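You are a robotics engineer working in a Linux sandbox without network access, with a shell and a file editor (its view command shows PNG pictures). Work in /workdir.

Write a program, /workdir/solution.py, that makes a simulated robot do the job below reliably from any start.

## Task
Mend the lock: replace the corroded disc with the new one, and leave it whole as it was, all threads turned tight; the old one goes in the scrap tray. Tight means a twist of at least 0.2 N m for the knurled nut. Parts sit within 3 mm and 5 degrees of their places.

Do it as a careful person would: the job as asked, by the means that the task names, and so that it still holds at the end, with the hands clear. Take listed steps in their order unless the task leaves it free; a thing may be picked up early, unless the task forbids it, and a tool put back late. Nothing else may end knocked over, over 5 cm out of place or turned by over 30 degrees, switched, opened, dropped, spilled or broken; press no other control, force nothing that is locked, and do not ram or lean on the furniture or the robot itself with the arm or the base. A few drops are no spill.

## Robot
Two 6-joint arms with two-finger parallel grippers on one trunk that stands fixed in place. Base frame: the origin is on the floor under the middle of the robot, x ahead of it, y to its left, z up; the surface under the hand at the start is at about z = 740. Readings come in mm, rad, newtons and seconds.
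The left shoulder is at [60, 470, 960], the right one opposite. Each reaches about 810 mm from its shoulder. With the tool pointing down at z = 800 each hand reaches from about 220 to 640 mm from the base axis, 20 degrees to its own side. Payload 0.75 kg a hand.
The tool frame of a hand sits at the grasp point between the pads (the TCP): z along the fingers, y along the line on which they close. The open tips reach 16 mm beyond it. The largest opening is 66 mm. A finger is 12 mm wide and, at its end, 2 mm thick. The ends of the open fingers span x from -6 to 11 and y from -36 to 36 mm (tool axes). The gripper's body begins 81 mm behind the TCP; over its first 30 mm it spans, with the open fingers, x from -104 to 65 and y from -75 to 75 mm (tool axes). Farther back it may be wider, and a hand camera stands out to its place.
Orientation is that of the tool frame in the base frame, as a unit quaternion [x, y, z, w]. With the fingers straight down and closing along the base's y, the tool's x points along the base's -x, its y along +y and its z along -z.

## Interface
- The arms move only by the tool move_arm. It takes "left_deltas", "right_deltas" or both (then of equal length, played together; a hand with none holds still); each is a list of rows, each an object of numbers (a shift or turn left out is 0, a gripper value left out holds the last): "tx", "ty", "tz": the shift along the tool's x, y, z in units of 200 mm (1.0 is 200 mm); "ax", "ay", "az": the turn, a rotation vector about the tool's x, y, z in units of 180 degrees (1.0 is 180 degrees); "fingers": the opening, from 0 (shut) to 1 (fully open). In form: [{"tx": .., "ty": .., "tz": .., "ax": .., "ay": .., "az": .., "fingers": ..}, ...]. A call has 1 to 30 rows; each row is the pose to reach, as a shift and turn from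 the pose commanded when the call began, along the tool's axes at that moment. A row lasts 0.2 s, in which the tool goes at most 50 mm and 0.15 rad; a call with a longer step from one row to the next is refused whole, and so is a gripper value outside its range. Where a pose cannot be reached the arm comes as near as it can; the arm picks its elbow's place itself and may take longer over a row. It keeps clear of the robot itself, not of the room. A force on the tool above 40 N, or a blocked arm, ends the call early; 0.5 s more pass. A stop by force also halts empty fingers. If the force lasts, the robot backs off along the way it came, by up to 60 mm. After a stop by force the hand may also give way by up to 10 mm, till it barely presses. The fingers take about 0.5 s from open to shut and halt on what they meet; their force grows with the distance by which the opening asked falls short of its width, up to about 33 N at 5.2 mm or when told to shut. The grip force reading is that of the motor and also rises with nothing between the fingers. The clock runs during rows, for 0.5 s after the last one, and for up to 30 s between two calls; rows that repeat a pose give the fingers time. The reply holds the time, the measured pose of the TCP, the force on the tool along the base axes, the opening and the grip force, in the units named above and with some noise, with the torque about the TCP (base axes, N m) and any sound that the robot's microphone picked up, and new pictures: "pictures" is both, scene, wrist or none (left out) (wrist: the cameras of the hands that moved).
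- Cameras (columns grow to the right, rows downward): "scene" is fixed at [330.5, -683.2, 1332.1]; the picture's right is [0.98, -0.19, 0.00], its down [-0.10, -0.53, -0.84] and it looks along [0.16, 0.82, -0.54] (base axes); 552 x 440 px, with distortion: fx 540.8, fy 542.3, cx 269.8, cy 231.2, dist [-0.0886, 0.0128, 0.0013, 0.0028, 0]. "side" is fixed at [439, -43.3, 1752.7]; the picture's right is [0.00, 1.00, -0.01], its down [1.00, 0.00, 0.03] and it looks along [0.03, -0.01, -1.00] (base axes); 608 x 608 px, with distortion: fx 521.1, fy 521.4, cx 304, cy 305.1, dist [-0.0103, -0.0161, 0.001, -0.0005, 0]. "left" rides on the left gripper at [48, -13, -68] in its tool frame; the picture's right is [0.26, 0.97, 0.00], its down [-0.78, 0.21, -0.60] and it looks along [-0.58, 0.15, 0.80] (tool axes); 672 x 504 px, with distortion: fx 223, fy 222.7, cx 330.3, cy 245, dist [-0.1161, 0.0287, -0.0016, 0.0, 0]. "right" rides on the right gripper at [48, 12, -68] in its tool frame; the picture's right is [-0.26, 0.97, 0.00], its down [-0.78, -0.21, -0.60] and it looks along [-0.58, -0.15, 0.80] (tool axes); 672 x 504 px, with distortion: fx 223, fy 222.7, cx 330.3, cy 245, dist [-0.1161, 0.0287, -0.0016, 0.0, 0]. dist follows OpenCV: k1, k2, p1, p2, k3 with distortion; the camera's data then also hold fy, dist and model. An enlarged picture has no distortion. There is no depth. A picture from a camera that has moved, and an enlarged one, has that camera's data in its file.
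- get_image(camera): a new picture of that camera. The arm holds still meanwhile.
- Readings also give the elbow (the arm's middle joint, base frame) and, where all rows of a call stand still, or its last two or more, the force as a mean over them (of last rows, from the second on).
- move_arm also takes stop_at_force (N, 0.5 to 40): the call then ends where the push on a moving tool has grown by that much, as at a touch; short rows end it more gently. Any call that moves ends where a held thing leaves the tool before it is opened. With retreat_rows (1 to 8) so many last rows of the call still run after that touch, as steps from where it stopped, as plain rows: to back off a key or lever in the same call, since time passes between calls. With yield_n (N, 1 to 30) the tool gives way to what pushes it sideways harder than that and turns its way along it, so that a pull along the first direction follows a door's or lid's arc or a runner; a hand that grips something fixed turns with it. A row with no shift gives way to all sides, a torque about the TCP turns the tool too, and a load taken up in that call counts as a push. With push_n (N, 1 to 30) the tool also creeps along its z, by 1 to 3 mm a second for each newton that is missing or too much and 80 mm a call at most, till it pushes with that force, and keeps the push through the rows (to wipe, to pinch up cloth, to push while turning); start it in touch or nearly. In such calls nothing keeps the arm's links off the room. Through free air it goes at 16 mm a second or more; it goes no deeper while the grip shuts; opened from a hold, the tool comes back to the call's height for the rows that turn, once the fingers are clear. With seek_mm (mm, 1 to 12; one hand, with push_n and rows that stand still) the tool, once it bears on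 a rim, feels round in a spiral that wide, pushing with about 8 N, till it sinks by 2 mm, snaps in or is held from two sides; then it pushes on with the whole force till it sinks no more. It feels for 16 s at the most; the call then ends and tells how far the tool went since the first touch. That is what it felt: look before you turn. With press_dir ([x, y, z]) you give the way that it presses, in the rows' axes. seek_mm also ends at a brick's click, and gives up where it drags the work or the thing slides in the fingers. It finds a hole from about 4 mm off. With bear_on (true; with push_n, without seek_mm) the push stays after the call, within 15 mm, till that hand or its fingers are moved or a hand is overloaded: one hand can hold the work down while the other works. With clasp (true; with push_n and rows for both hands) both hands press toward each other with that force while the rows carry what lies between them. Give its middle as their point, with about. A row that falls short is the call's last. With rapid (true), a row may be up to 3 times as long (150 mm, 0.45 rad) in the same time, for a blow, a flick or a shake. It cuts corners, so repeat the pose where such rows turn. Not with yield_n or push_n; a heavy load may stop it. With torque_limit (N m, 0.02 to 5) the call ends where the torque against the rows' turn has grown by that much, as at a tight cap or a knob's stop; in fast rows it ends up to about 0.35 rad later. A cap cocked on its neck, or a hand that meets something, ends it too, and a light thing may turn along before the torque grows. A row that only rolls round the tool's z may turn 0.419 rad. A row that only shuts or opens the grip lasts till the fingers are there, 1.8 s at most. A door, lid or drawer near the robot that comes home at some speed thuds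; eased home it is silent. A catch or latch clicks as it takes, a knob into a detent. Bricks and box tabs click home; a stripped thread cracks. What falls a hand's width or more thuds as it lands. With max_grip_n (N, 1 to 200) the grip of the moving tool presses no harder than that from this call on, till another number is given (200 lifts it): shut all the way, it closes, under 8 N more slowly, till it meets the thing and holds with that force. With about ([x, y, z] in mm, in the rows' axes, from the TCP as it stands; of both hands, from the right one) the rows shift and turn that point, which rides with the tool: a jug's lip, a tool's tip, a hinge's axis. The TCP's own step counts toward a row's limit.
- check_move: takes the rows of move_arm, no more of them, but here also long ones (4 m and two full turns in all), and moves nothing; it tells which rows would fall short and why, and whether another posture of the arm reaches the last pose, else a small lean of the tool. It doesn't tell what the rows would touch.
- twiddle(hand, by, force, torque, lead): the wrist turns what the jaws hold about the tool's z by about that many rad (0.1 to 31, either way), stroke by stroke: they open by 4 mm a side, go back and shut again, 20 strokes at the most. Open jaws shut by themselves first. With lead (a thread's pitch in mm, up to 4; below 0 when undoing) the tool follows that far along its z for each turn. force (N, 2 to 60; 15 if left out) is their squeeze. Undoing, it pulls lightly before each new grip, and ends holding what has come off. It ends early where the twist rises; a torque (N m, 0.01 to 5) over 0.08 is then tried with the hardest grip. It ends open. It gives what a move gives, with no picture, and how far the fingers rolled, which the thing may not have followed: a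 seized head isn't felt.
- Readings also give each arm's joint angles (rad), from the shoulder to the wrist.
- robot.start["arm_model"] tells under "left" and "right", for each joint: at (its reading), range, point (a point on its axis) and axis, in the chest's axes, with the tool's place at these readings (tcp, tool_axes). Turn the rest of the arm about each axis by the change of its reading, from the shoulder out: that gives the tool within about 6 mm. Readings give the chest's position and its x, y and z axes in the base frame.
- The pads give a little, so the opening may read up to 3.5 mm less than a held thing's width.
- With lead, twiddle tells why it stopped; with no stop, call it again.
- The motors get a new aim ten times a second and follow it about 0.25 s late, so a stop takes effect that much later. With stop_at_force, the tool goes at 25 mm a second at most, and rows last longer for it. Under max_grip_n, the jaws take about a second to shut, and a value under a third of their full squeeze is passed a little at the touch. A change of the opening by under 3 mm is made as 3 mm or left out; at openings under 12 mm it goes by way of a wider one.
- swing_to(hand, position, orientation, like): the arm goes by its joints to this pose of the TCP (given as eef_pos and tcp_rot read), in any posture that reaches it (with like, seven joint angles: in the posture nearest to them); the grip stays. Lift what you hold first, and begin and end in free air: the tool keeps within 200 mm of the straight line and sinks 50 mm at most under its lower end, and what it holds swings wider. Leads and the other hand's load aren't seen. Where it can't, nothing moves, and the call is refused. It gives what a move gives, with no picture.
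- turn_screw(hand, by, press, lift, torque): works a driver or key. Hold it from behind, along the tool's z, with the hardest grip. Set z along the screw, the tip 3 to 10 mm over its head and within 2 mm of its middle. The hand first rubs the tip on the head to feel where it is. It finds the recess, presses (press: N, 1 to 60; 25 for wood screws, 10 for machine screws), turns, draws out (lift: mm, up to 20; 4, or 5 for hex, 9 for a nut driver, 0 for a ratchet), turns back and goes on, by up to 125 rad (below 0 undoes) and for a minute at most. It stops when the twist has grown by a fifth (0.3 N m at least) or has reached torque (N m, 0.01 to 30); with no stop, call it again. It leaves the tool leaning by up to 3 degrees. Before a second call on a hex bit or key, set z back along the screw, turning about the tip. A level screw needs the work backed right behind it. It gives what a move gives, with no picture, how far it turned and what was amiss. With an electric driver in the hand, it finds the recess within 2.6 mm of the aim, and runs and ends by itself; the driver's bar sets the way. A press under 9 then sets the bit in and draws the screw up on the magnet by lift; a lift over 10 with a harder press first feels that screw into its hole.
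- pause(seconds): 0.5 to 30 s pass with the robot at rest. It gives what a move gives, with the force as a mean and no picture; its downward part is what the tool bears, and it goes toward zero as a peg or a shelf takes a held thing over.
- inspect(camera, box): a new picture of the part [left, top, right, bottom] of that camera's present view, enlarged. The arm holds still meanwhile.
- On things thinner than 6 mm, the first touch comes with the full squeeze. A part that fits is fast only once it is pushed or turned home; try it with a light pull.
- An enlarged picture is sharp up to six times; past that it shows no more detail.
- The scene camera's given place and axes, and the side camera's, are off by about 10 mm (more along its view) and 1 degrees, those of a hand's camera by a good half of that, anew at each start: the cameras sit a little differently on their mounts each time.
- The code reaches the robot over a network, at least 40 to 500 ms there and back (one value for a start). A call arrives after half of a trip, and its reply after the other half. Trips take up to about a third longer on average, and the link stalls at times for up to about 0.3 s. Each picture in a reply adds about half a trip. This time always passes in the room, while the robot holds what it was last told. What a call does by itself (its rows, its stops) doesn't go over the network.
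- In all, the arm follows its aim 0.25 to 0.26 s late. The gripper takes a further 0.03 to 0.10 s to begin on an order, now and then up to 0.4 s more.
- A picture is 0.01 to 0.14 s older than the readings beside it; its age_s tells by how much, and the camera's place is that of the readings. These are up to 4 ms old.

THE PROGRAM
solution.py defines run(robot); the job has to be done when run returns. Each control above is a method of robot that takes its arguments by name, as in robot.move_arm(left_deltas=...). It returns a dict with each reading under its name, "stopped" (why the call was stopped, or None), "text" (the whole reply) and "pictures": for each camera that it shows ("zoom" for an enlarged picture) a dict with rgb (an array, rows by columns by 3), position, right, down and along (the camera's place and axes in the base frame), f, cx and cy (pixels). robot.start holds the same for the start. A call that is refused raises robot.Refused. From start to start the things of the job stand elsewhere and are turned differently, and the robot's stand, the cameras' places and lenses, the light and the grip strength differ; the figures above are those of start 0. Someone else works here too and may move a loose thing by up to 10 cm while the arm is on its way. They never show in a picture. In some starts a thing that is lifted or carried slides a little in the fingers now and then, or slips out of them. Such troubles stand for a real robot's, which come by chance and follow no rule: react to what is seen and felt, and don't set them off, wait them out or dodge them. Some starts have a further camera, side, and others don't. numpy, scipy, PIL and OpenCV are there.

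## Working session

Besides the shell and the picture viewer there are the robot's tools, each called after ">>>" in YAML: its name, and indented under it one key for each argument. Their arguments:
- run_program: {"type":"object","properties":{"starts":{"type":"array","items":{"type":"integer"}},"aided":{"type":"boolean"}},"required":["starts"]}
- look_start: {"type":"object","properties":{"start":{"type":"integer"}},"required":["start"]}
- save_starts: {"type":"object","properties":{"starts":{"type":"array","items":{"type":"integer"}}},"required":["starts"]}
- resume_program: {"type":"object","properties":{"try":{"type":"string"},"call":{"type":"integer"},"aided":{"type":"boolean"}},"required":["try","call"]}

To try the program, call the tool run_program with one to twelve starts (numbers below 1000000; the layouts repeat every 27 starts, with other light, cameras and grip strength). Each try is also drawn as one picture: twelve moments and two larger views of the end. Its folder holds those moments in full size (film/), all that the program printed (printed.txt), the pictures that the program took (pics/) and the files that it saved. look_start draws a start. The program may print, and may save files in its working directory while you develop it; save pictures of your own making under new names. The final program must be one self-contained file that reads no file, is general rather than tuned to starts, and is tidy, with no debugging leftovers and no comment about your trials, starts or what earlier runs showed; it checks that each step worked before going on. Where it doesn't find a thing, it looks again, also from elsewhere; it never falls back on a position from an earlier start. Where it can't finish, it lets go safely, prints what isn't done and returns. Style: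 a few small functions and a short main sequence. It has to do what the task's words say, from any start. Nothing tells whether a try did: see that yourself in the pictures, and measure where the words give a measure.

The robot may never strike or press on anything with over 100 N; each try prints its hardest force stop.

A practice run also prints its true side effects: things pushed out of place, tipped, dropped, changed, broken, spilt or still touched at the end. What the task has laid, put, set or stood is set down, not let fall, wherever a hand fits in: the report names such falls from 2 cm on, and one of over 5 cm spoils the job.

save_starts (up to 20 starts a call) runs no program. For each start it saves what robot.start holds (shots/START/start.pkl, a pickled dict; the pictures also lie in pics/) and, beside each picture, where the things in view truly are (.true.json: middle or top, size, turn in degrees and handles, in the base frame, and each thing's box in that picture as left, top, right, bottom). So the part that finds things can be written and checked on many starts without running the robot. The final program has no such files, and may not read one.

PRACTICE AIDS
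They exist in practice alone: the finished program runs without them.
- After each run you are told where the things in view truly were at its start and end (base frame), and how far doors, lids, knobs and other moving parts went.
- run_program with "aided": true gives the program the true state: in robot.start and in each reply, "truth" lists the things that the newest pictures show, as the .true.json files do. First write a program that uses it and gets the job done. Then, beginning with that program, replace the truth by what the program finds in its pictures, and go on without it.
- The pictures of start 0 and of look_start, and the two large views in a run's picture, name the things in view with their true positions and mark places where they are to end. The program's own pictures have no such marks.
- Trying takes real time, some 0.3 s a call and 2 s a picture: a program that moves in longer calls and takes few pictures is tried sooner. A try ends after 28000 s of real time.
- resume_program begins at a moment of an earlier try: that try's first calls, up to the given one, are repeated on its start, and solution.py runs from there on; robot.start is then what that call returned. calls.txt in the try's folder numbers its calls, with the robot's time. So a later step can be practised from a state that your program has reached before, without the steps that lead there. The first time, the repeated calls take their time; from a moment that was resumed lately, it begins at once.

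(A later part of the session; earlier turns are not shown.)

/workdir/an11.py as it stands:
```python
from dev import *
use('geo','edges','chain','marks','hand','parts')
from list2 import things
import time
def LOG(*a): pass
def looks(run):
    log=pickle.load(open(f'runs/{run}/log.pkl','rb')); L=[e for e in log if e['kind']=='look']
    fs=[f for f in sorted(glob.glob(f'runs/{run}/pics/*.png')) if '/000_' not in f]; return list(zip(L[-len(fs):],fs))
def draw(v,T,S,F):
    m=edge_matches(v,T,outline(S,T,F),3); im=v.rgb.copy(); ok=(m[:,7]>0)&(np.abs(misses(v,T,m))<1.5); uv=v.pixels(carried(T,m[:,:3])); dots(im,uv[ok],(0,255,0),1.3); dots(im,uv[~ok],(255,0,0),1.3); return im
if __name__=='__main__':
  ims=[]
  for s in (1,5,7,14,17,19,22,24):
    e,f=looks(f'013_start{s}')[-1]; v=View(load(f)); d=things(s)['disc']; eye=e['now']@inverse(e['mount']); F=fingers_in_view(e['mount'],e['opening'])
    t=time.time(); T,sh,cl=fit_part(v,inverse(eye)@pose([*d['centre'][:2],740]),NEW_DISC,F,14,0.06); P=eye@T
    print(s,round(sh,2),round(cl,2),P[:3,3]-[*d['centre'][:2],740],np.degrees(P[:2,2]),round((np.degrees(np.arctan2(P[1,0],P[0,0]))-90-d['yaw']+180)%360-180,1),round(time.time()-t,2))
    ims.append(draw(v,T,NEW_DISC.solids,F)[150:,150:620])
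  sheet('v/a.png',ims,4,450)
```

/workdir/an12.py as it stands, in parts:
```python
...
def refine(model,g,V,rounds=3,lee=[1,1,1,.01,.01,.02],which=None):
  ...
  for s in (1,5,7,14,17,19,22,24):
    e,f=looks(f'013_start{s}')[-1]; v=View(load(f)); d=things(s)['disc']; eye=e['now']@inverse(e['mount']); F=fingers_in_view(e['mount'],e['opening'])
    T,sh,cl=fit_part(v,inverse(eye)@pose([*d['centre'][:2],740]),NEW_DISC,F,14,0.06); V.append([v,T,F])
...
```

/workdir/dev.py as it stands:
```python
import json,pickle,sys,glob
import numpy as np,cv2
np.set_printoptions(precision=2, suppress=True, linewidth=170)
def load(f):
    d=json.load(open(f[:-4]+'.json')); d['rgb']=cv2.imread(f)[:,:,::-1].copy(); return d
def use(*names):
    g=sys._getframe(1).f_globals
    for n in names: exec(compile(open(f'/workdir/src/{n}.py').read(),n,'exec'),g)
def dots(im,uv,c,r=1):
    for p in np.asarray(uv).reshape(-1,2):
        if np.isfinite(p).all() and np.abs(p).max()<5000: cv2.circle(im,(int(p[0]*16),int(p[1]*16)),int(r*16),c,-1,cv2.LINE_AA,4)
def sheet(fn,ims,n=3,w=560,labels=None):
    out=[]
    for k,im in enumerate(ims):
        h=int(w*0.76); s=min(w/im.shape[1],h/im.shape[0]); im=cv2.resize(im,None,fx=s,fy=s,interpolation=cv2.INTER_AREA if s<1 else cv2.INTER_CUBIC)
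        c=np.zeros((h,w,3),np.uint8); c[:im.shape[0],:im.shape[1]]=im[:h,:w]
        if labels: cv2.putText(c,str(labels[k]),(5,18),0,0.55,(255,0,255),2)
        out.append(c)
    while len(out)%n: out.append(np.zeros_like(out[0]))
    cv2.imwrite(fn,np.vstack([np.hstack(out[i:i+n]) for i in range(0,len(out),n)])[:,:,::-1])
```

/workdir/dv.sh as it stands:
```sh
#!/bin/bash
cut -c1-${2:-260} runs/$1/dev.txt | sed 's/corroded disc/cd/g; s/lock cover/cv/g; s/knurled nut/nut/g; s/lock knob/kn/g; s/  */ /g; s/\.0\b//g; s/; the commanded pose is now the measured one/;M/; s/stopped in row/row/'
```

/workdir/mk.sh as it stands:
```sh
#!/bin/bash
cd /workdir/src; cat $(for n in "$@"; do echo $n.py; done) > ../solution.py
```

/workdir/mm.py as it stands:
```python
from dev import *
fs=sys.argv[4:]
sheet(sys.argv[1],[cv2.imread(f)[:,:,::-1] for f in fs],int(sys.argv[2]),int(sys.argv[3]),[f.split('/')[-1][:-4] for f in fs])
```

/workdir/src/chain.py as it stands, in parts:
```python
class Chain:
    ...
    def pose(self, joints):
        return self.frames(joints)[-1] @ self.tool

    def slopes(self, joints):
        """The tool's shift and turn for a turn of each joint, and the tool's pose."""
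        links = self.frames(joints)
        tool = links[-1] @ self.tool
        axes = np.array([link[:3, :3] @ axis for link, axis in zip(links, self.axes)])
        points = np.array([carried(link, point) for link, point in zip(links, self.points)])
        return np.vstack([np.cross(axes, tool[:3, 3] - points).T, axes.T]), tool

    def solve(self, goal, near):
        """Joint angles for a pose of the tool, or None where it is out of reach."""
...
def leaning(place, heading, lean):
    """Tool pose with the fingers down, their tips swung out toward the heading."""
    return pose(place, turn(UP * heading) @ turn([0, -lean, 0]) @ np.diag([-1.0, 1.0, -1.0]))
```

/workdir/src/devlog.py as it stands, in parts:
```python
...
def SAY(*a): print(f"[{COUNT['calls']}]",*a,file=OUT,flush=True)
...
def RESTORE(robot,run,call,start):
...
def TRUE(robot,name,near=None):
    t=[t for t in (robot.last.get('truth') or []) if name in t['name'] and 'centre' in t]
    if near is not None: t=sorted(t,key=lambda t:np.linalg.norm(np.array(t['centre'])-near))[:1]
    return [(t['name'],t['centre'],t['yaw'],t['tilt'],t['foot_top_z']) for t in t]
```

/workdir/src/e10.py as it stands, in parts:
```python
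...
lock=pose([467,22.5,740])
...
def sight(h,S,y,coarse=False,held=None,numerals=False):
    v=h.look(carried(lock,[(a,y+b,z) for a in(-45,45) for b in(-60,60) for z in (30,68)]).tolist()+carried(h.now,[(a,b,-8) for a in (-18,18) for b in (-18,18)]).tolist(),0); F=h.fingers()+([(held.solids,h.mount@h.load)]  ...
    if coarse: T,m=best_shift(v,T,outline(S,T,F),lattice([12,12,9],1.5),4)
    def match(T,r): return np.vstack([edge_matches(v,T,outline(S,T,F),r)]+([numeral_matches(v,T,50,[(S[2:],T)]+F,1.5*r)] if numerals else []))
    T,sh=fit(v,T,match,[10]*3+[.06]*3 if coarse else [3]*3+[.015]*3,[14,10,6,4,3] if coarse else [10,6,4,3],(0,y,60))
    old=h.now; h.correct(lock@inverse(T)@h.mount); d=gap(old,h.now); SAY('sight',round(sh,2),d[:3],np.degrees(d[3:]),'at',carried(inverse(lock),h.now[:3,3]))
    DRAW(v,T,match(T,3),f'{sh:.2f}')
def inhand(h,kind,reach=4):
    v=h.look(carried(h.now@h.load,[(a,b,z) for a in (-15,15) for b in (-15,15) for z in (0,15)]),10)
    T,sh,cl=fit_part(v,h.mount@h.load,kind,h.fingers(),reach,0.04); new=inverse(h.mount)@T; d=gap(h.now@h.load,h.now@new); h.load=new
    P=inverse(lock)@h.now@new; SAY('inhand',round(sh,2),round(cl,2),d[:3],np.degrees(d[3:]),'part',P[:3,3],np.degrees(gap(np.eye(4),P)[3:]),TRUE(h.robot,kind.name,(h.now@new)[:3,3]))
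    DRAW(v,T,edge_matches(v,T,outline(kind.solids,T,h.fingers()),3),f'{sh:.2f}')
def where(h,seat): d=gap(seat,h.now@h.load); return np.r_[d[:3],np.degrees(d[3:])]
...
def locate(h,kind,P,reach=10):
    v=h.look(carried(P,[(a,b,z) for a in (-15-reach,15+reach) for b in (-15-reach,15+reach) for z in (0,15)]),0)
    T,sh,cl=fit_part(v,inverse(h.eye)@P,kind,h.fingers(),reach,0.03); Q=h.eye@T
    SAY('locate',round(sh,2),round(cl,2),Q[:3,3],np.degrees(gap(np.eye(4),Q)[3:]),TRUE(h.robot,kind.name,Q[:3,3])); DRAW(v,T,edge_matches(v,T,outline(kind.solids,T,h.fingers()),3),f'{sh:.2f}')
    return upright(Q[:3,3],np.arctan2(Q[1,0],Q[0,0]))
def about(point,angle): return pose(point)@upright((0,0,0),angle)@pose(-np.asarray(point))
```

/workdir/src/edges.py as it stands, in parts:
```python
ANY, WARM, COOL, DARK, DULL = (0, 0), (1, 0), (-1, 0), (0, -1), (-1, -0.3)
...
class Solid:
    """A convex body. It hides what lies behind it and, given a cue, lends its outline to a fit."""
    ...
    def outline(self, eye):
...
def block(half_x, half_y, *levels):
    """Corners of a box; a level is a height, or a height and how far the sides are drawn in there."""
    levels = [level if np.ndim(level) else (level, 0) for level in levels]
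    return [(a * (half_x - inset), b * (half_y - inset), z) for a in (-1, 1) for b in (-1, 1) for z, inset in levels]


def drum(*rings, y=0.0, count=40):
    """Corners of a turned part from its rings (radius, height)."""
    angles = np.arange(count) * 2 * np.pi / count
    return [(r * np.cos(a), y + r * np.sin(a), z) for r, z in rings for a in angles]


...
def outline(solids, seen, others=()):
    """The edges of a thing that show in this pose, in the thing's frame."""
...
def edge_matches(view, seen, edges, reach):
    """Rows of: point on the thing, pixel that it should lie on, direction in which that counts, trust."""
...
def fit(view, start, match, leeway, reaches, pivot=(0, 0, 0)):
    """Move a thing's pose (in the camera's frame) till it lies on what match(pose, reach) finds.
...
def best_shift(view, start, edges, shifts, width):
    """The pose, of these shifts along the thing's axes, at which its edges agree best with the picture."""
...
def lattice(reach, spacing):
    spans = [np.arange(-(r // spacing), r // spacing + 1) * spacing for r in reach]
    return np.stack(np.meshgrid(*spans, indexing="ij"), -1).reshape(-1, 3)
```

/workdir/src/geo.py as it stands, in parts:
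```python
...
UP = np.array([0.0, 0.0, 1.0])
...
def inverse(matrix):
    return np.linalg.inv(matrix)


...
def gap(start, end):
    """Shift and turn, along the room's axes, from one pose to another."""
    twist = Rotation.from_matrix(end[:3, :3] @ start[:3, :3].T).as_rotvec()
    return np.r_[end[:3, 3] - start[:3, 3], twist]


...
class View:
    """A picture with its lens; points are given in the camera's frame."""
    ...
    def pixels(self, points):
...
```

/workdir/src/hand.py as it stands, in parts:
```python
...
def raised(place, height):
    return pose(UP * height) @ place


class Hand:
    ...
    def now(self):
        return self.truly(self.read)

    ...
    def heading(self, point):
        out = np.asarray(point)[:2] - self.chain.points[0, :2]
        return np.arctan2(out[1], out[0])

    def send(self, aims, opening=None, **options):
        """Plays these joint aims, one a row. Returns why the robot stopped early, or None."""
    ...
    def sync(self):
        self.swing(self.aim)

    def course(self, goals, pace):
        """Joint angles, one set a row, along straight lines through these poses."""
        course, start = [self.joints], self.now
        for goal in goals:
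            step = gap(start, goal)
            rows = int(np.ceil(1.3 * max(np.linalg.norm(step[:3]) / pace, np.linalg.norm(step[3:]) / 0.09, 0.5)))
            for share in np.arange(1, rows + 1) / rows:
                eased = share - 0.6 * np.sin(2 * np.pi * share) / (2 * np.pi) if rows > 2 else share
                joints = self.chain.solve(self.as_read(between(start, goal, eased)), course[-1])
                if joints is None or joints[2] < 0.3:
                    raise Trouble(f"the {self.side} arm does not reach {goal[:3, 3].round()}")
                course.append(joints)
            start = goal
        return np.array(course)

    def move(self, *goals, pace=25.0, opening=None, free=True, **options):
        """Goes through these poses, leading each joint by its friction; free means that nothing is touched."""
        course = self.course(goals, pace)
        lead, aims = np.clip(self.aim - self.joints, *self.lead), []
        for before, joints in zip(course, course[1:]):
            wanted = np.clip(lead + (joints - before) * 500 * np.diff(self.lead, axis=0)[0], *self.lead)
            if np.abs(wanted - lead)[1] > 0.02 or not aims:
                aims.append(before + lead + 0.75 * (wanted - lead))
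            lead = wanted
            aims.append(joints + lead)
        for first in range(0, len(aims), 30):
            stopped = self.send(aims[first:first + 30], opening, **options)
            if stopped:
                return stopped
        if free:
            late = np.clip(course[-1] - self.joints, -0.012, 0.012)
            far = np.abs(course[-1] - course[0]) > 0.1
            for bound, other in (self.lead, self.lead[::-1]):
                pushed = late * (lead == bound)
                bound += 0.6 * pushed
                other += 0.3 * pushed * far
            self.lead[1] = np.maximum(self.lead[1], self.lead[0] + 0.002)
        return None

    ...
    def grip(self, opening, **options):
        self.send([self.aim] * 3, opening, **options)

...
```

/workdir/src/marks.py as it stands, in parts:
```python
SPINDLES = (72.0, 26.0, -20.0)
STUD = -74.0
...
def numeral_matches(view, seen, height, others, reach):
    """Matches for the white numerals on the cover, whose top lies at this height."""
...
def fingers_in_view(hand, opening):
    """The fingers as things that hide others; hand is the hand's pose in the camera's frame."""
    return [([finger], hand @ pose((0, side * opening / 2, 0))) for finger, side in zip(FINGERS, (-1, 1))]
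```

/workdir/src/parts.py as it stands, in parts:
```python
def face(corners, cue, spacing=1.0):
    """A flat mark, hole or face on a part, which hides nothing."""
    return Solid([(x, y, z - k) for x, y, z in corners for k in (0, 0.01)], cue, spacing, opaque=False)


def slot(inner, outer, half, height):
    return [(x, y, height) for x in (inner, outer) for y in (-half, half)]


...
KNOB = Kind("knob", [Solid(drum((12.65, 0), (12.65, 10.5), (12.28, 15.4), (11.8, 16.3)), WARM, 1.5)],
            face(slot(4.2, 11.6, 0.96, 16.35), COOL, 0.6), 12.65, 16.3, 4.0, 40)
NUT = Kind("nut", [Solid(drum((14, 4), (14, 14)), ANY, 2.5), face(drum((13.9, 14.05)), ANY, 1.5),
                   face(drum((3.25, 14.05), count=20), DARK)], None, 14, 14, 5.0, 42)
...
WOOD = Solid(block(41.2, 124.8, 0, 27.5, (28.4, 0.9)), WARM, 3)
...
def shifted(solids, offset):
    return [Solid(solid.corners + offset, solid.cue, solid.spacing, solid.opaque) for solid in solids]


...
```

```bash
cd /workdir; python3 - <<'E'
s=open('src/hand.py').read()
s=s.replace("def course(self, goals, pace):","def course(self, goals, pace, spin):").replace("np.linalg.norm(step[3:]) / 0.09","np.linalg.norm(step[3:]) / spin")
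s=s.replace("def move(self, *goals, pace=25.0, opening=None","def move(self, *goals, pace=25.0, spin=0.09, opening=None").replace("self.course(goals, pace)","self.course(goals, pace, spin)")
open('src/hand.py','w').write(s)
E
cat > src/e13.py <<'E'
def main(robot):
    L,R=RESTORE(robot,'017_start0',352,0); h=R; seat=lock@pose((0,0,32)); h.load=inverse(h.now)@pose((0.81,-0.63,17.14))@seat; VERBOSE[0]=True
    h.move(raised(seat@inverse(h.load),-3),pace=4,free=False); SAY(where(h,seat),TRUE(robot,'cover'))
    h.grip(66); h.move(raised(h.now,40),pace=8); SAY(TRUE(robot,'cover')); h.move(raised(h.now,40)); S=[WOOD,Solid(block(26.75,104.1,29,49.5),DULL,3)]; VERBOSE[0]=False
    P=pose((392,-237,740)); grasp=leaning((0,0,6),h.heading((467,-52)),0.15)
    h.move(raised(P@grasp,110),opening=42); h.move(raised(P@grasp,35)); P=locate(h,NUT,P); P=pose(P[:3,3]); h.move(P@grasp,pace=8); h.grip(0); h.load=inverse(h.now)@P; h.move(raised(h.now,100),pace=12); inhand(h,NUT)
    seat=lock@pose((0,STUD,50)); A=1.2; p=seat[:3,3]; s1=about(p,A)@seat
    h.move(raised(s1@inverse(h.load),50)); h.move(raised(s1@inverse(h.load),32)); sight(h,S,-50,True,held=NUT,numerals=True); inhand(h,NUT); VERBOSE[0]=True
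    h.move(raised(s1@inverse(h.load),14),pace=6); SAY('above',where(h,s1)); h.move(raised(s1@inverse(h.load),2),pace=3,free=False); SAY('down',where(h,s1),TRUE(robot,'nut'))
    sight(h,S,-50,held=NUT,numerals=True); inhand(h,NUT); SAY(where(h,s1)); z=where(h,s1)[2]
    if z>8: return
    G=seat@grasp
    h.move(raised(about(p,-A)@s1@inverse(h.load),z-4),free=False); SAY(TRUE(robot,'nut'),where(h,seat))
    for k in range(19):
        VERBOSE[0]=False; z=max(0,z-2*A/2/np.pi)
        h.grip(42); h.move(raised(about(p,A)@G,z),spin=0.2,rapid=True); d=gap(raised(about(p,A)@G,z),h.now); h.grip(0,max_grip_n=8)
        h.move(raised(about(p,-A)@G,z-1),spin=0.2,rapid=True,free=False); SAY('stroke',k,d[:3],TRUE(robot,'nut')[0][1:4],'lead6',round((h.aim-h.joints)[5]*1e3),'T',h.torque,'w',h.opening,robot.last['right_grip_force'],'F',h.force)
    h.grip(42); h.move(raised(about(p,0.5)@G,0),spin=0.2,rapid=True); h.grip(0,max_grip_n=200); a=h.now
    for k in range(1,22):
        h.send([h.aim+[0,0,0,0,0,0.04]]*2); SAY(k,TRUE(robot,'nut')[0][1:4],'lead6',round((h.aim-h.joints)[5]*1e3),'T',h.torque,np.degrees(gap(a,h.now)[5]).round(1),[l for l in robot.last['text'].split('\n') if 'sound' in l or 'heard' in l])
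E
./mk.sh geo edges marks parts chain hand devlog e10 e13; python3 -c "import solution"; rm -f dev.txt
```

```text
(no output)
```

>>> resume_program:
  try: "017_start0"
  call: 352
  aided: true

```text
start 0: the program ran to its end; ended at 1070 s after 120 calls; force stops 0; side effects: lk nut is still touched; picture: runs/018_start0/film.png
truly, at the start (base frame, mm): disc middle [322.0, 194.0, 746.0], turned -169.0 degrees; lock cover middle [467.0, 22.0, 781.0], turned -90.0 degrees; knurled nut middle [467.0, -52.0, 797.0], turned -90.0 degrees; lock knob middle [467.0, 95.0, 799.0], turned -90.0 degrees; lock knob middle [467.0, 49.0, 799.0], turned -90.0 degrees; lock knob middle [467.0, 3.0, 799.0], turned -90.0 degrees; scrap top [553.0, 272.0, 744.0], turned -88.0 degrees; scrap tray middle [553.0, 272.0, 751.0], turned -88.0 degrees; leaflet middle [678.0, -100.0, 873.0], turned -75.0 degrees
truly, at the end (base frame, mm): disc middle [467.0, 95.0, 779.0], turned -90.0 degrees; disc middle [322.0, 194.0, 746.0], turned -169.0 degrees; disc middle [467.0, 3.0, 779.0], turned -90.0 degrees; lock cover middle [466.0, 22.0, 781.0], turned -90.0 degrees; knurled nut middle [467.0, -52.0, 797.0], turned 19.0 degrees; lock knob middle [375.0, 188.0, 748.0], turned -91.0 degrees; lock knob middle [375.0, 127.0, 748.0], turned -93.0 degrees; lock knob middle [374.0, 68.0, 748.0], turned -93.0 degrees; corroded disc middle [467.0, 49.0, 779.0], turned -91.0 degrees; scrap top [553.0, 272.0, 744.0], turned -88.0 degrees; leaflet middle [678.0, -100.0, 873.0], turned -75.0 degrees; scrap tray middle [553.0, 272.0, 751.0], turned -88.0 degrees
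```

```bash
cd /workdir; ./dv.sh 018_start0 200
```

```text
 [353] r t739.4 p [466.59 22.55 776.19] lead [ 3. 0. -9. 6. -0. -3.] F [-1.4 -3.4 6.2] T [-0.37 0.17 0.07] w 53.3 33.1 
[353] [-0.43 0.12 0.45 0.16 -0.19 0.13] [('cv', [466, 23, 781], -90, 0, [772, 790])]
 [354] r t741.9 p [466.49 22.55 776.09] lead [ 3. 1. -10. 6. 0. -3.] F [ 1.8 2.7 -0.3] T [ 0. 0.06 -0.02] w 65.9 0.1 
 [355] r t744.3 p [463.87 22.87 809.69] lead [ 1. -47. -23. -5. 13. 5.] F [ 1.8 2.2 -1.5] T [ 0.13 -0.08 -0.06] w 65.9 0.2 
[355] [('cv', [467, 23, 781], -90, 0, [772, 790])]
 [356] r t745.9 p [462.23 21.53 843.67] lead [ 1. -53. -17. -2. 4. 6.] F [-1.7 -0.6 -3.2] T [ 0.13 -0.07 -0.05] w 65.9 0 
[359] locate 0.9 1 [ 391.37 -236.99 742.78] [ 0.35 0.25 -0. ] [('nut', [392, -237, 747], -34, 0, [740, 754])]
[363] inhand 0.85 1 [ 0.14 -0.33 -0.74] [0.55 0.07 0. ] part [ -76.64 -258.84 103.44] [ 0.74 -0.08 -0.15] [('nut', [391, -236, 849], -34, 0, [842, 856])]
[366] sight 0.96 [ 0.05 -0.65 -2.31] [ 0.11 0.29 -0.11] at [ -2.58 -74.93 82.56]
[367] inhand 0.93 1 [ 0.08 -0.17 0.27] [ 0.05 -0.09 0. ] part [ -2.56 -75.34 75.95] [ 0.02 0.76 68.9 ] [('nut', [464, -52, 823], 35, 1, [815, 830])]
 [368] r t769 p [466.07 -51.96 805.46] lead [ -1. -15. 4. -0. -7. -2.] F [ 2.3 2.5 10.2] T [-0.11 0.18 0.02] w 26.3 33.2 
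[368] above [-0.88 -0.89 8.85 -0.52 0.42 0.04]
 [369] r t770.8 p [467.37 -51.87 801.16] lead [ -0. -9. 10. 3. -16. -1.] F [-0.5 0.2 6.7] T [-0.17 0.12 0.02] w 25.9 32.9 
[369] down [ 0.46 -0.76 4.55 -0.19 0.06 0.09] [('nut', [467, -52, 803], 38, 0, [796, 810])]
[370] sight 0.99 [-0.08 0.1 1.49] [-0.09 0.25 0.04] at [ 0.3 -74.27 62.65]
[371] inhand 0.94 1 [ 0.04 -0.11 -0.2 ] [ 0.79 0.41 -0.01] part [ 0.39 -74.77 55.84] [ 0.88 0.33 68.88] [('nut', [467, -51, 803], 38, 0, [796, 810])]
[371] [ 0.39 -0.77 5.84 0.5 0.72 0.13]
 [372] r t776.6 p [468.25 -50.78 802.72] lead [ 6. -18. -4. -3. -5. 6.] F [1.5 0.1 3.1] T [-0.24 0.29 0.02] w 24.8 32.8 
[372] [('nut', [467, -52, 803], -22, 0, [796, 810])] [ 0.8 0.38 5.92 0.27 -0.12 -0.01]
[376] stroke 0 [0.67 1.44 3.88] ([467, -52, 802], -159, 0) lead6 10 T [ 0.05 -0.06 0.07] w 27.7 5.7 F [-6.3 -8.4 0.4]
[380] stroke 1 [0.25 0.88 3.06] ([467, -51, 802], 64, 0) lead6 7 T [0.07 0.02 0.08] w 27.4 8.1 F [ -7.2 -11. 3.3]
[384] stroke 2 [-0.21 0.1 -0.26] ([467, -51, 802], -74, 0) lead6 12 T [ 0.16 -0.11 0.06] w 27.4 8 F [ -8. -10.5 1.8]
[388] stroke 3 [-0.19 0.72 0.43] ([467, -52, 801], 148, 0) lead6 8 T [ 0.04 -0.03 0.05] w 27.4 7.4 F [-2.4 -7.3 0.2]
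[392] stroke 4 [-0.29 -1.3 0.5 ] ([467, -51, 801], 8, 0) lead6 4 T [ 0.09 -0.04 0.01] w 26.6 6.6 F [-6. -9. 2.7]
[396] stroke 5 [-0.29 -0.29 -2.3 ] ([467, -52, 800], -133, 0) lead6 8 T [ 0.15 -0.1 0.05] w 25.9 5.6 F [-5.4 -8.3 -1.3]
[400] stroke 6 [-0.39 -0.23 0.47] ([467, -51, 800], 90, 0) lead6 3 T [ 0.21 -0.03 0.07] w 25.6 5.8 F [ -6.7 -10.7 1.6]
[404] stroke 7 [-0.26 0.49 -0.35] ([467, -52, 800], -45, 0) lead6 5 T [ 0.11 -0.03 0.07] w 25.6 5.8 F [-4.7 -7.9 0.4]
[408] stroke 8 [ 0.34 -0.59 -0.46] ([467, -51, 799], 180, 0) lead6 8 T [-0.08 0.15 0.07] w 25.6 5.7 F [-2.4 -4.1 0.6]
[412] stroke 9 [-0.37 -0.34 0.52] ([467, -51, 799], 45, 0) lead6 4 T [ 0.14 -0.02 0.01] w 25.6 6.3 F [ -6.5 -10. 1.6]
[416] stroke 10 [ 0.1 0.12 -0.61] ([467, -51, 799], -90, 0) lead6 7 T [ 0.12 -0.11 0.02] w 25.6 6.6 F [-6. -8.1 -0.5]
[420] stroke 11 [0.53 0.36 0.58] ([467, -52, 798], 135, 0) lead6 7 T [ 0.06 -0.08 0.06] w 25.6 6.2 F [-4.2 -6.7 0.7]
[424] stroke 12 [-0.6 0. -0.03] ([467, -51, 798], 0, 0) lead6 8 T [ 0.11 -0.05 0.04] w 25.6 8.4 F [-7.3 -9.3 0.6]
[428] stroke 13 [-0.03 0.22 0.65] ([467, -52, 797], -135, 0) lead6 8 T [ 0.08 -0.05 0.03] w 25.6 5.7 F [-4.1 -7.3 0. ]
[432] stroke 14 [ 0.13 -0.44 0.03] ([467, -51, 797], 90, 0) lead6 4 T [ 0.15 -0.11 0.06] w 25.6 5.3 F [-7.5 -9.1 0.8]
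[436] stroke 15 [-0.63 0.47 -0.57] ([467, -52, 797], 38, 0) lead6 3 T [ 0.03 -0.03 0. ] w 26.6 6.1 F [-4.4 -5.3 0.2]
[440] stroke 16 [ 0.33 -0.15 0.34] ([467, -52, 797], 29, 0) lead6 8 T [ 0.2 -0.05 0.09] w 27.4 6.9 F [-5.7 -8.8 0.1]
[444] stroke 17 [ 0.2 -0.03 -0.36] ([467, -52, 797], 25, 0) lead6 5 T [ 0.11 -0.11 0.12] w 27.7 6.1 F [-7. -7.6 -0.1]
[448] stroke 18 [ 0.27 -0.08 -0.16] ([467, -51, 797], 24, 0) lead6 8 T [ 0.16 -0.03 0.07] w 26.6 6.2 F [-11. -10.3 0.7]
[452] 1 ([467, -52, 797], 24, 0) lead6 31 T [ 0.06 -0.28 0.3 ] -0.2 []
[453] 2 ([467, -52, 797], 24, 0) lead6 25 T [ 0.09 -0.21 0.32] -2.8 []
[454] 3 ([467, -52, 797], 24, 0) lead6 25 T [ 0.07 -0.25 0.27] -5.1 []
[455] 4 ([467, -52, 797], 23, 0) lead6 19 T [-0.06 0.01 0.25] -7.8 []
[456] 5 ([467, -52, 797], 23, 0) lead6 23 T [ 0.06 -0.13 0.25] -9.9 []
[457] 6 ([467, -52, 797], 23, 0) lead6 17 T [-0.08 -0.02 0.2 ] -12.4 []
[458] 7 ([467, -52, 797], 23, 0) lead6 18 T [ 0.03 -0.27 0.13] -14.6 []
[459] 8 ([467, -52, 797], 23, 0) lead6 11 T [-0.05 -0.24 0.09] -17.3 []
[460] 9 ([467, -52, 797], 23, 0) lead6 6 T [ 0.06 -0.3 0.05] -19.8 []
[461] 10 ([467, -52, 797], 23, 0) lead6 8 T [ 0.03 -0.35 0.05] -22 []
[462] 11 ([467, -52, 797], 23, 0) lead6 7 T [-0.06 -0.36 -0.02] -24.4 []
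[463] 12 ([467, -52, 797], 23, 0) lead6 12 T [-0.18 -0.12 0.1 ] -26.4 []
[464] 13 ([467, -52, 797], 23, 0) lead6 22 T [-0.06 -0.25 0.16] -28.2 []
[465] 14 ([467, -52, 797], 23, 0) lead6 33 T [-0.15 -0.12 0.48] -29.8 []
[466] 15 ([467, -52, 797], 22, 0) lead6 41 T [-0.07 -0.11 0.57] -31.4 []
[467] 16 ([467, -52, 797], 22, 0) lead6 50 T [-0.41 -0.24 0.58] -33.2 []
[468] 17 ([467, -52, 797], 21, 0) lead6 45 T [-0.37 -0.12 0.58] -35.9 []
[469] 18 ([467, -52, 797], 20, 0) lead6 45 T [-0.1 -0.19 0.61] -38.1 []
[470] 19 ([467, -52, 797], 20, 0) lead6 43 T [-0.15 -0.22 0.58] -40.4 []
[471] 20 ([467, -52, 797], 20, 0) lead6 43 T [-0.25 -0.2 0.54] -42.7 []
[472] 21 ([467, -52, 797], 19, 0) lead6 36 T [-0.37 -0.14 0.47] -45.3 []
```

```bash
cd /workdir; cat > src/e14.py <<'E'
def main(robot):
    L,R=RESTORE(robot,'018_start0',472,0); h=R
    h.grip(42); h.move(raised(h.now,60),pace=10); h.move(leaning((300,-330,900),0,0)); h=L; h.sync()
    S=[WOOD,Solid(block(26.75,104.1,29,49.5),DULL,3)]+shifted(NUT.solids,(0,STUD,50))
    for k,(y,P) in enumerate(zip(SPINDLES,((375,188,740),(375,127,740),(374,68,740)))):
        P=pose(P); seat=lock@pose((0,y,51)); grasp=leaning((0,0,4),h.heading(seat[:3,3]),(0.1,0.15,0.28)[k]); VERBOSE[0]=False
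        h.move(raised(P@grasp,110),opening=40); h.move(raised(P@grasp,35)); P=locate(h,KNOB,P); h.move(P@grasp,pace=8); h.grip(0); h.load=inverse(h.now)@P; h.move(raised(h.now,100),pace=12); inhand(h,KNOB)
        h.move(raised(seat@inverse(h.load),50)); h.move(raised(seat@inverse(h.load),30)); sight(h,S,y,True,held=KNOB,numerals=True); inhand(h,KNOB); VERBOSE[0]=True
        h.move(raised(seat@inverse(h.load),13),pace=6); SAY('above',where(h,seat)); h.move(raised(seat@inverse(h.load),1),pace=3,free=False); SAY('down',where(h,seat),TRUE(robot,'knob',seat[:3,3]))
        sight(h,S,y,held=KNOB,numerals=True); inhand(h,KNOB); SAY(where(h,seat))
        dq=np.linalg.solve(h.chain.slopes(h.joints)[0],[0,0,-1,0,0,0]); a=h.aim.copy()
        if k<2:
            if k==1: J=h.chain.slopes(h.joints)[0]; dq=J.T@[0,0,-1,0,0,0]/np.array([100,100,100,15,15,10])/1000*0.8; SAY(dq*1e3)
            for i in range(14):
                h.send([h.aim+dq*4]); SAY(where(h,seat),TRUE(robot,'knob',seat[:3,3])[0][1:4],robot.last['text'].split('chest axes')[-1].split('\n')[1:])
                if h.force[2]>28: break
            h.send([a]*2)
        else:
            h.send([h.aim]*12,push_n=25,press_dir=(h.now[:3,:3].T@-UP).tolist()); SAY(where(h,seat),TRUE(robot,'knob',seat[:3,3])[0][1:4],robot.last['text'][-420:]); h.aim=h.joints.copy()
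        inhand(h,KNOB); h.grip(40); h.move(raised(h.now,40),pace=8,free=False); SAY(TRUE(robot,'knob',seat[:3,3])); S=S+shifted(KNOB.solids,(0,y,51)); h.move(raised(h.now,30))
E
./mk.sh geo edges marks parts chain hand devlog e10 e14; python3 -c "import solution"; rm -f dev.txt
```

```text
(no output)
```

>>> resume_program:
  try: "018_start0"
  call: 472
  aided: true

```text
start 0: the program crashed; ended at 1152 s after 59 calls; force stops 1, the hardest at 42 N; side effects: lk cover is still touched; lk knob1 is still touched; picture: runs/019_start0/film.png
truly, at the start (base frame, mm): disc middle [322.0, 194.0, 746.0], turned -169.0 degrees; lock cover middle [467.0, 22.0, 781.0], turned -90.0 degrees; knurled nut middle [467.0, -52.0, 797.0], turned -90.0 degrees; lock knob middle [467.0, 95.0, 799.0], turned -90.0 degrees; lock knob middle [467.0, 49.0, 799.0], turned -90.0 degrees; lock knob middle [467.0, 3.0, 799.0], turned -90.0 degrees; scrap top [553.0, 272.0, 744.0], turned -88.0 degrees; scrap tray middle [553.0, 272.0, 751.0], turned -88.0 degrees; leaflet middle [678.0, -100.0, 873.0], turned -75.0 degrees
truly, at the end (base frame, mm): disc middle [322.0, 194.0, 746.0], turned -169.0 degrees; lock cover middle [466.0, 22.0, 781.0], turned -90.0 degrees; knurled nut middle [467.0, -52.0, 797.0], turned 19.0 degrees; lock knob middle [471.0, 91.0, 804.0], turned -117.0 degrees; lock knob middle [467.0, 48.0, 799.0], turned -85.0 degrees; lock knob middle [374.0, 68.0, 748.0], turned -93.0 degrees; scrap top [553.0, 272.0, 744.0], turned -88.0 degrees; scrap tray middle [553.0, 272.0, 751.0], turned -88.0 degrees; leaflet middle [678.0, -100.0, 873.0], turned -75.0 degrees
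Traceback (most recent call last):
  File "solution.py", line 653, in run
    try: main(robot)
         ~~~~^^^^^^^
  File "solution.py", line 704, in main
    h.send([a]*2)
    ~~~~~~^^^^^^^
  File "solution.py", line 514, in send
    reply = self.robot.move_arm(**{self.side + "_deltas": rows}, **options)
  File "solution.py", line 619, in call
    COUNT['calls']+=1; s.last=getattr(s.r,name)(**kw); return s.last
                              ~~~~~~~~~~~~~~~~~^^^^^^
Refused: row 1 steps farther than a row can; nothing moved
```

```bash
cd /workdir; ./dv.sh 019_start0 420 | grep -v locate
```

```text
[483] inhand 0.89 0.88 [ 1.08 -1.02 0.05] [ 0.88 -0.28 -0.69] part [-90.59 164.41 101.91] [ 0.96 -0.05 -2.03] [('kn', [377, 190, 850], -90, 1, [841, 858])]
[486] sight 0.97 [ 0.41 3.38 -2.41] [-1.31 -0.97 -0.22] at [-0.85 75.34 80.23]
[487] inhand 0.85 0.88 [-0.28 0.23 0.5 ] [ 0.55 -0.19 0.83] part [-2.1 76.64 76.86] [-0.41 -0.77 0.96] [('kn', [464, 98, 825], -87, 0, [817, 834])]
 [488] l t1099.6 p [468.27 93.1 804.98] lead [ 2. -6. -15. 1. 4. -2.] F [-5.3 5.9 -0.8] T [-0.07 -0.08 -0.03] w 23.8 32.8 
[488] above [-0.01 -0.04 10.64 0.1 0.23 -0.25]
 [489] l t1101.6 p [469.85 91.67 802.65] lead [ 1. 8. 5. 1. -11. -4.] F [-2.2 2.3 15. ] T [ 0.25 0.21 -0.01] w 23.8 33 
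[489] down [ 1.6 -1.52 8.28 -0.35 -0.44 0.37] [('kn', [468, 92, 808], -88, 1, [800, 817])]
[490] sight 0.88 [-0.19 -0.47 0.45] [0.21 0.17 0. ] at [ 2.66 68.69 63.1 ]
[491] inhand 0.92 0.88 [-0.17 0.15 0.23] [0.85 0.4 0.31] part [ 1.23 70.17 59.97] [0.72 0.13 0.69] [('kn', [468, 92, 808], -88, 1, [800, 817])]
[491] [ 1.23 -1.83 8.97 0.72 0.13 0.69]
 [492] l t1103.9 p [471.07 90.02 802.58] lead [ 1. 12. 8. 2. -10. -4.] F [-1.5 0.1 16.2] T [ 0.24 0.21 -0.03] w 23.8 33.1 
[492] [ 2.66 -3.02 8.44 0.43 -0.25 0.65] ([469, 91, 808], -88, 3) []
 [493] l t1104.9 p [471.95 89.33 801.67] lead [ 2. 18. 8. -0. -8. -1.] F [-0.5 2.2 17.1] T [0.28 0.25 0.01] w 23.8 33.1 
[493] [ 3.55 -3.73 7.51 0.1 -0.48 0.53] ([470, 90, 808], -89, 9) []
 [494] l t1105.9 p [472.53 88.89 800.76] lead [ 1. 24. 7. 2. -8. -5.] F [-1.3 1.9 18.8] T [ 0.34 0.23 -0.02] w 23.8 33.5 
[494] [ 4.15 -4.18 6.59 -0.04 -0.8 0.64] ([470, 90, 808], -89, 14) []
 [495] l t1106.8 p [473.29 88.36 799.95] lead [ 1. 28. 10. 4. -11. -6.] F [-1.3 2. 20.4] T [ 0.32 0.24 -0.02] w 23.8 33.1 
[495] [ 4.92 -4.71 5.78 -0.13 -1.01 0.65] ([471, 89, 807], -90, 18) []
 [496] l t1107.8 p [474.16 87.57 798.84] lead [ 1. 33. 10. 2. -9. -5.] F [-1.3 2. 20.5] T [ 0.32 0.23 -0.05] w 24.1 32.7 
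[496] [ 5.81 -5.52 4.65 -0.47 -1.23 0.64] ([471, 88, 807], -92, 25) []
 [497] l t1108.8 p [475.25 86.9 795.73] lead [ 2. 34. 10. 2. -4. -5.] F [-1.1 2.6 22. ] T [0.2 0.16 0.01] w 23.8 32.6 
[497] [ 6.9 -6.2 1.53 -0.71 -1.51 0.64] ([472, 87, 805], -100, 42) []
 [498] l t1109.8 p [476.41 87.08 794.83] lead [ 3. 39. 12. 4. -7. -7.] F [-1. 3. 21.9] T [0.16 0.18 0.01] w 23.8 32.9 
[498] [ 8.08 -6.03 0.62 -0.8 -1.71 0.75] ([473, 88, 805], -103, 42) []
 [499] l t1110.8 p [478.08 87.55 791.32] lead [ 5. 39. 14. 5. -5. -5.] F [ 1.9 0.6 26.2] T [0.23 0.21 0. ] w 22.3 33.2 
[499] [ 9.76 -5.56 -2.89 -0.89 -1.92 0.75] ([474, 89, 804], -114, 43) []
 [500] l t1111.8 p [478.3 87.34 790.92] lead [ 4. 44. 16. 6. -11. -8.] F [-1.6 4. 26.8] T [0.23 0.22 0. ] w 22 32.9 
[500] [ 9.99 -5.78 -3.3 -0.94 -2.02 0.86] ([474, 89, 804], -114, 43) []
 [501] l t1112.8 p [478.45 87.08 790.51] lead [ 4. 52. 14. 6. -12. -8.] F [-3.1 4.8 32.1] T [0.38 0.25 0.01] w 22 33 
[501] [10.15 -6.05 -3.71 -1.13 -2.19 0.86] ([474, 89, 804], -114, 44) []
 [502] l t1114 p [474.85 89.48 791.36] lead [ 5. -13. 1. 0. 35. 2.] F [ 9.2 -7.5 -6.9] T [-0.3 -0.36 -0.01] w 22.3 32.9 
[503] inhand 0.2 0.17 [2.1 2.62 0.36] [ 2.64 0.94 -126.78] part [ 8.56 71.04 48.55] [ 1.75 0.52 -126.14] [('kn', [472, 91, 804], -114, 40, [787, 821])]
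 [504] l t1116.1 p [470.21 92.69 790.51] lead [ 4. -15. 3. 2. 6. 1.] F [ 1.4 -0.5 2.8] T [-0.08 -0.19 -0.01] w 40 0.4 
 [505] l t1118.6 p [469.14 92.6 823.74] lead [ 2. -53. -11. -4. 2. 9.] F [-0.8 -0.1 -3.6] T [-0.11 -0.08 0. ] w 40 0.1 
[505] [('kn', [471, 91, 804], -117, 37, [787, 820])]
 [506] l t1120.1 p [467.97 93.1 846.77] lead [ 2. -51. -17. -4. 5. 8.] F [-0.9 0.5 -2.8] T [-0.11 -0.05 -0.02] w 40 0 
[513] inhand 0.64 0.81 [0.53 0.83 1.5 ] [-2.04 0.32 -3.49] part [-90.19 107.12 101.98] [-2.08 0.13 -7.08] [('kn', [377, 129, 851], -92, 1, [843, 860])]
[516] sight 0.6 [ 0.19 -0.2 -1.27] [ 0.28 -0.02 0.38] at [-0.91 26.42 79.31]
[517] inhand 0.86 0.85 [-0.08 0.1 -0.16] [0.83 0.17 0.09] part [-0.5 26.13 77.17] [1.35 0.3 0.83] [('kn', [466, 47, 825], -84, 3, [816, 835])]
 [518] l t1139.2 p [466.32 49.23 803.19] lead [ -1. -53. 13. 0. -13. -3.] F [ 6.8 -6.3 -2.2] T [ 0.1 0.06 -0.01] w 23.8 32.7 
[518] above [-0.28 0.4 10.05 0.33 0.35 0.13]
 [519] l t1141.2 p [466.73 49.76 792.68] lead [ 1. -7. 4. 2. -4. -3.] F [ 1.7 -0.3 1.3] T [ 0.1 0.11 -0.01] w 23.8 32.9 
[519] down [ 0.15 0.91 -0.46 0.06 -0.03 0.12] [('kn', [467, 48, 801], -85, 2, [792, 810])]
[520] sight 0.48 [ 0.3 -0.32 1.71] [ 0.21 0.23 -0.03] at [ 0.03 26.94 54.38]
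[521] inhand 0.93 0.88 [-0.05 0.03 0.09] [ 1.83 -0.61 3.52] part [ 0.39 26.63 52.34] [ 2.09 -0.4 3.62] [('kn', [467, 48, 801], -85, 2, [792, 810])]
[521] [ 0.39 0.63 1.34 2.09 -0.4 3.62]
[521] [ 0. 4.66 2.47 -0.2 1.13 -0.01]
 [522] l t1143.3 p [467.06 49.82 793.08] lead [ 1. 13. 7. 2. 8. -5.] F [ 5.2 -6.3 15.7] T [0.1 0.03 0.02] w 23.8 33.3 
[522] [ 0.43 1.01 0.03 2.03 -0.5 3.72] ([467, 48, 800], -85, 2) []
 [523] l t1144.3 p [467.08 50.24 792.28] lead [ 1. 31. 14. 0. 15. 4.] F [ 6.6 -6.7 13.9] T [-0.15 -0.06 -0.06] w 23.8 32.9 
[523] [ 0.44 1.43 -0.77 2.07 -0.52 3.26] ([467, 48, 799], -85, 1) ['heard: snap']
 [524] l t1145.3 p [467.28 50.44 791.98] lead [ 2. 50. 23. -1. 20. 7.] F [ 9.2 -8.3 24. ] T [-0.18 -0.19 -0.03] w 23.8 33.1 
[524] [ 0.65 1.63 -1.07 2.08 -0.53 3.11] ([467, 48, 799], -85, 1) []
 [525] l t1146.3 p [466.88 51.52 790.68] lead [ 2. 68. 30. 1. 25. 8.] F [ 14.7 -13.9 27.2] T [-0.07 0.02 -0.01] w 23.8 33.2 
[525] [ 0.24 2.72 -2.36 2.35 -0.52 3.02] ([467, 48, 799], -85, 0) []
 [526] l t1147.5 p [466.29 50.57 790.38] lead [0. 0. 0. 0. 0. 0.] F [ 2.6 -3.5 5.9] T [ 0.03 0.3 -0.01] w 23.8 33.1 row 1 (left hand): the force on the tool passed its limit at 42 N (the readings are from after the stop);M
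[526] [-0.35 1.77 -2.67 2.18 -0.58 3.12] ([467, 48, 799], -85, 0) ['stops so far: 1, the hardest at 42 N', 'row 1 (left hand): the force on the tool passed its limit at 42 N (the readings are from after the stop);M']
 [527] l t1148.5 p [466.26 50.69 790.38] lead [ 0. 17. 12. -2. 1. 1.] F [ 2.4 -2.3 8.4] T [-0.1 0.15 -0.07] w 23.8 33 
[527] [-0.38 1.88 -2.66 2.23 -0.47 3.12] ([467, 48, 799], -85, 0) ['stops so far: 1, the hardest at 42 N']
 [528] l t1149.4 p [466.36 50.89 790.38] lead [ 1. 36. 22. -3. 6. 1.] F [ 4.3 -5.7 13.8] T [-0.26 0.16 0.03] w 23.8 33.4 
[528] [-0.28 2.08 -2.66 2.23 -0.47 3.12] ([467, 48, 799], -85, 0) ['stops so far: 1, the hardest at 42 N']
 [529] l t1150.4 p [466.5 51. 790.38] lead [ 0. 56. 30. -0. 13. -1.] F [ 7.7 -10.1 20. ] T [-0.19 0.23 -0.09] w 23.8 33.5 
[529] [-0.14 2.2 -2.67 2.29 -0.62 3.13] ([467, 48, 799], -85, 0) ['stops so far: 1, the hardest at 42 N']
 [530] l t1151.4 p [466.6 51.1 790.28] lead [ 0. 74. 40. -1. 17. -0.] F [ 9.4 -10.4 28.9] T [-0.31 0.12 -0.05] w 23.8 33.1 
[530] [-0.03 2.3 -2.77 2.29 -0.62 3.13] ([467, 48, 799], -85, 0) ['stops so far: 1, the hardest at 42 N']
```

```bash
cd /workdir; python3 mm.py v/a.png 3 600 runs/019_start0/d0{487,486,513,517,521,516}*.jpg
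```

```text
(no output)
```

View /workdir/v/a.png

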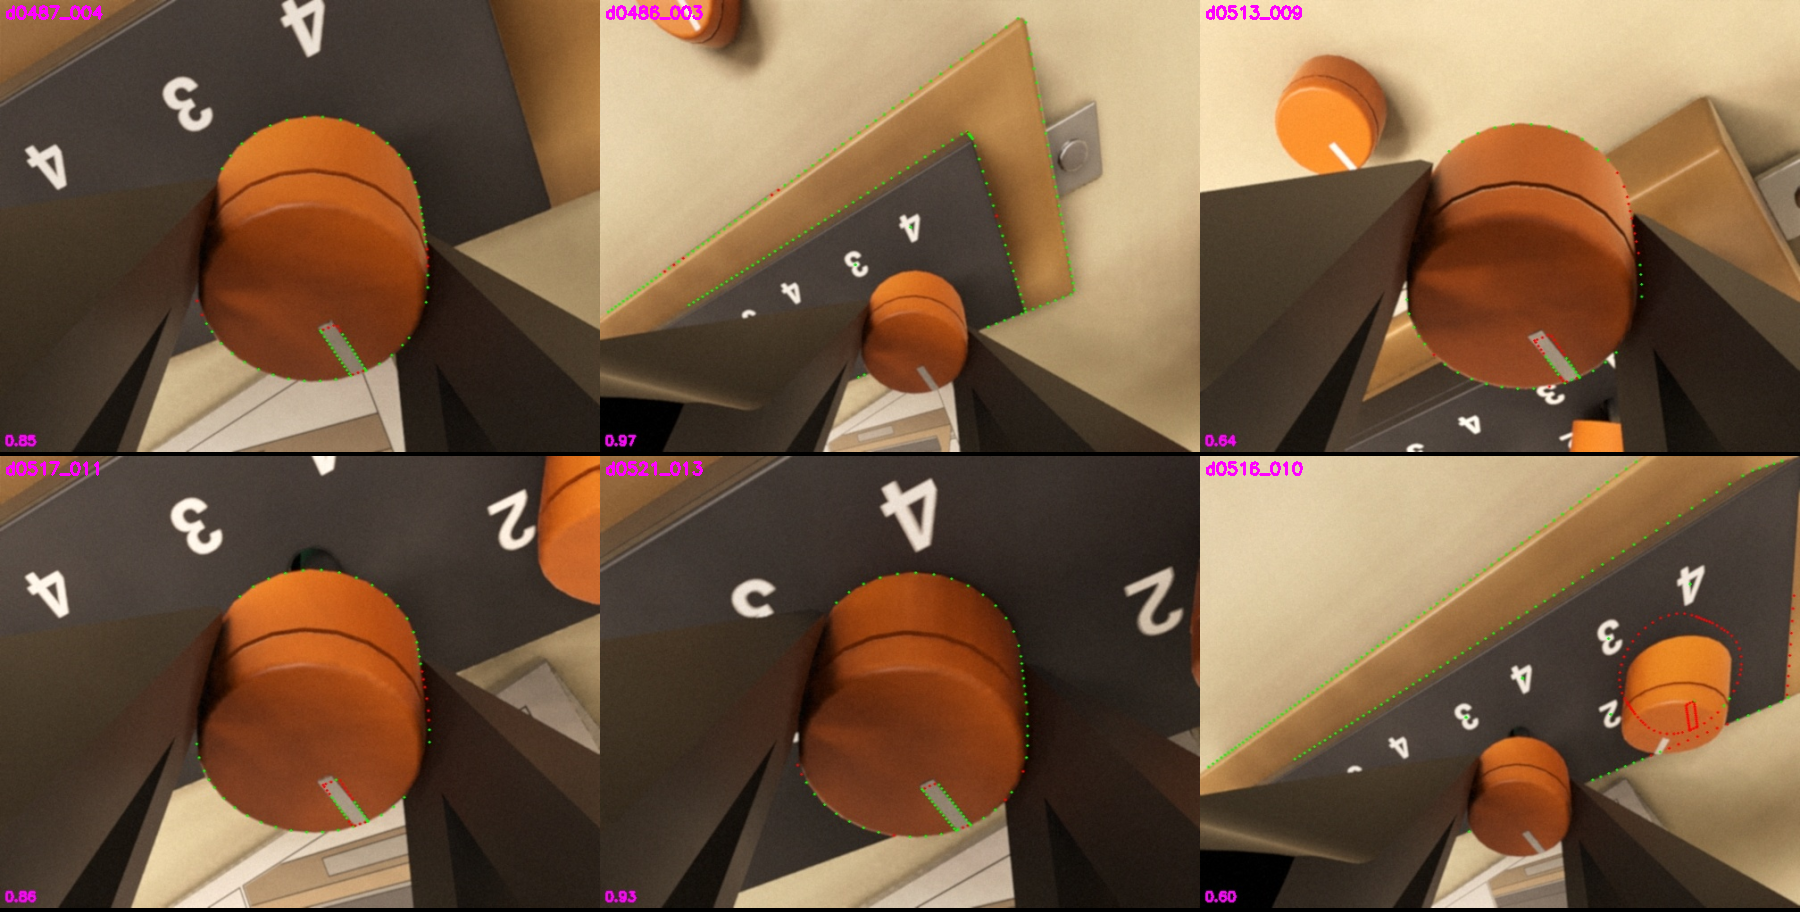

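```bash
cd /workdir; cat > an16.py <<'E'
from an12 import *
def knobmodel(g):
    r1,zg,r2,z2,r3,z3,zm,m0,m1,mw,zb=g
    return [Solid(drum((r1,zb),(r1,10.5),(r2,z2),(r3,z3)),WARM,1.2),face(drum((r1+.02,zg)),DARK,1.2),face(slot(m0,m1,max(.3,mw),max(zm,z3+.05)),COOL,.6)]
g=[12.65,10.2,12.28,15.4,11.8,16.3,16.7,4,11.6,.96,0]
def shrink(d,k):
    d=dict(d); d['rgb']=cv2.resize(d['rgb'],None,fx=k,fy=k,interpolation=cv2.INTER_AREA); d['f']*=k; d['cx']=(d['cx']+.5)*k-.5; d['cy']=(d['cy']+.5)*k-.5; return d
LK=[WOOD,Solid(block(26.75,104.1,29,49.5),DULL,3)]; V=[]
for s in (1,5,7,14,17,19,22,24):
    L=looks(f'013_start{s}')
    for (e,f),y in ((L[5],72),(L[8],-20)):
        v=View(load(f)); eye=e['now']@inverse(e['mount']); F=fingers_in_view(e['mount'],e['opening']); T=inverse(eye)@pose((467,72.5 if s==1 else 22.5,740))
        K=sum([shifted(knobmodel(g)[:1],(0,yy,51)) for yy in SPINDLES],[]); S=LK+K
        if y<0: T,m=best_shift(v,T,outline(S,T,F),lattice([21,21,15],1.5),4)
        T,sh=fit(v,T,lambda T,r:np.vstack([edge_matches(v,T,outline(S,T,F),r),numeral_matches(v,T,50,[(K,T)]+F,1.5*r)]),[10]*3+[.06]*3,[14,10,6,4,3],(0,y,60))
        if sh>.8: V.append([v,T@pose((0,y,51)),F])
print(len(V))
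g=refine(knobmodel,g,V,4,lee=[.02,.02,.02,1e-4,1e-4,1e-4],which=[[0],[1],[0],[0],[0],[0],[2],[2],[2],[2],[0]])
ims=[]
for v,T,F in V[:4]:
    c=v.pixels(T[:3,3]).astype(int); ims.append(draw(v,T,knobmodel(g),F)[max(0,c[1]-70):c[1]+110,max(0,c[0]-110):c[0]+110])
sheet('v/a.png',ims,4,450)
E
python3 an16.py
```

```text
10
[12.65 11.2  12.16 14.8  11.8  16.42 16.82  3.   10.6   0.96 -0.12]
[12.65 12.2  12.16 14.8  11.8  16.42 16.94  3.   10.6   0.96 -0.12]
[12.61 12.24 12.2  14.76 11.76 16.42 16.9   3.04 10.56  0.92 -0.21]
[12.61 12.24 12.23 14.73 11.76 16.42 16.9   3.04 10.56  0.92 -0.21]
```

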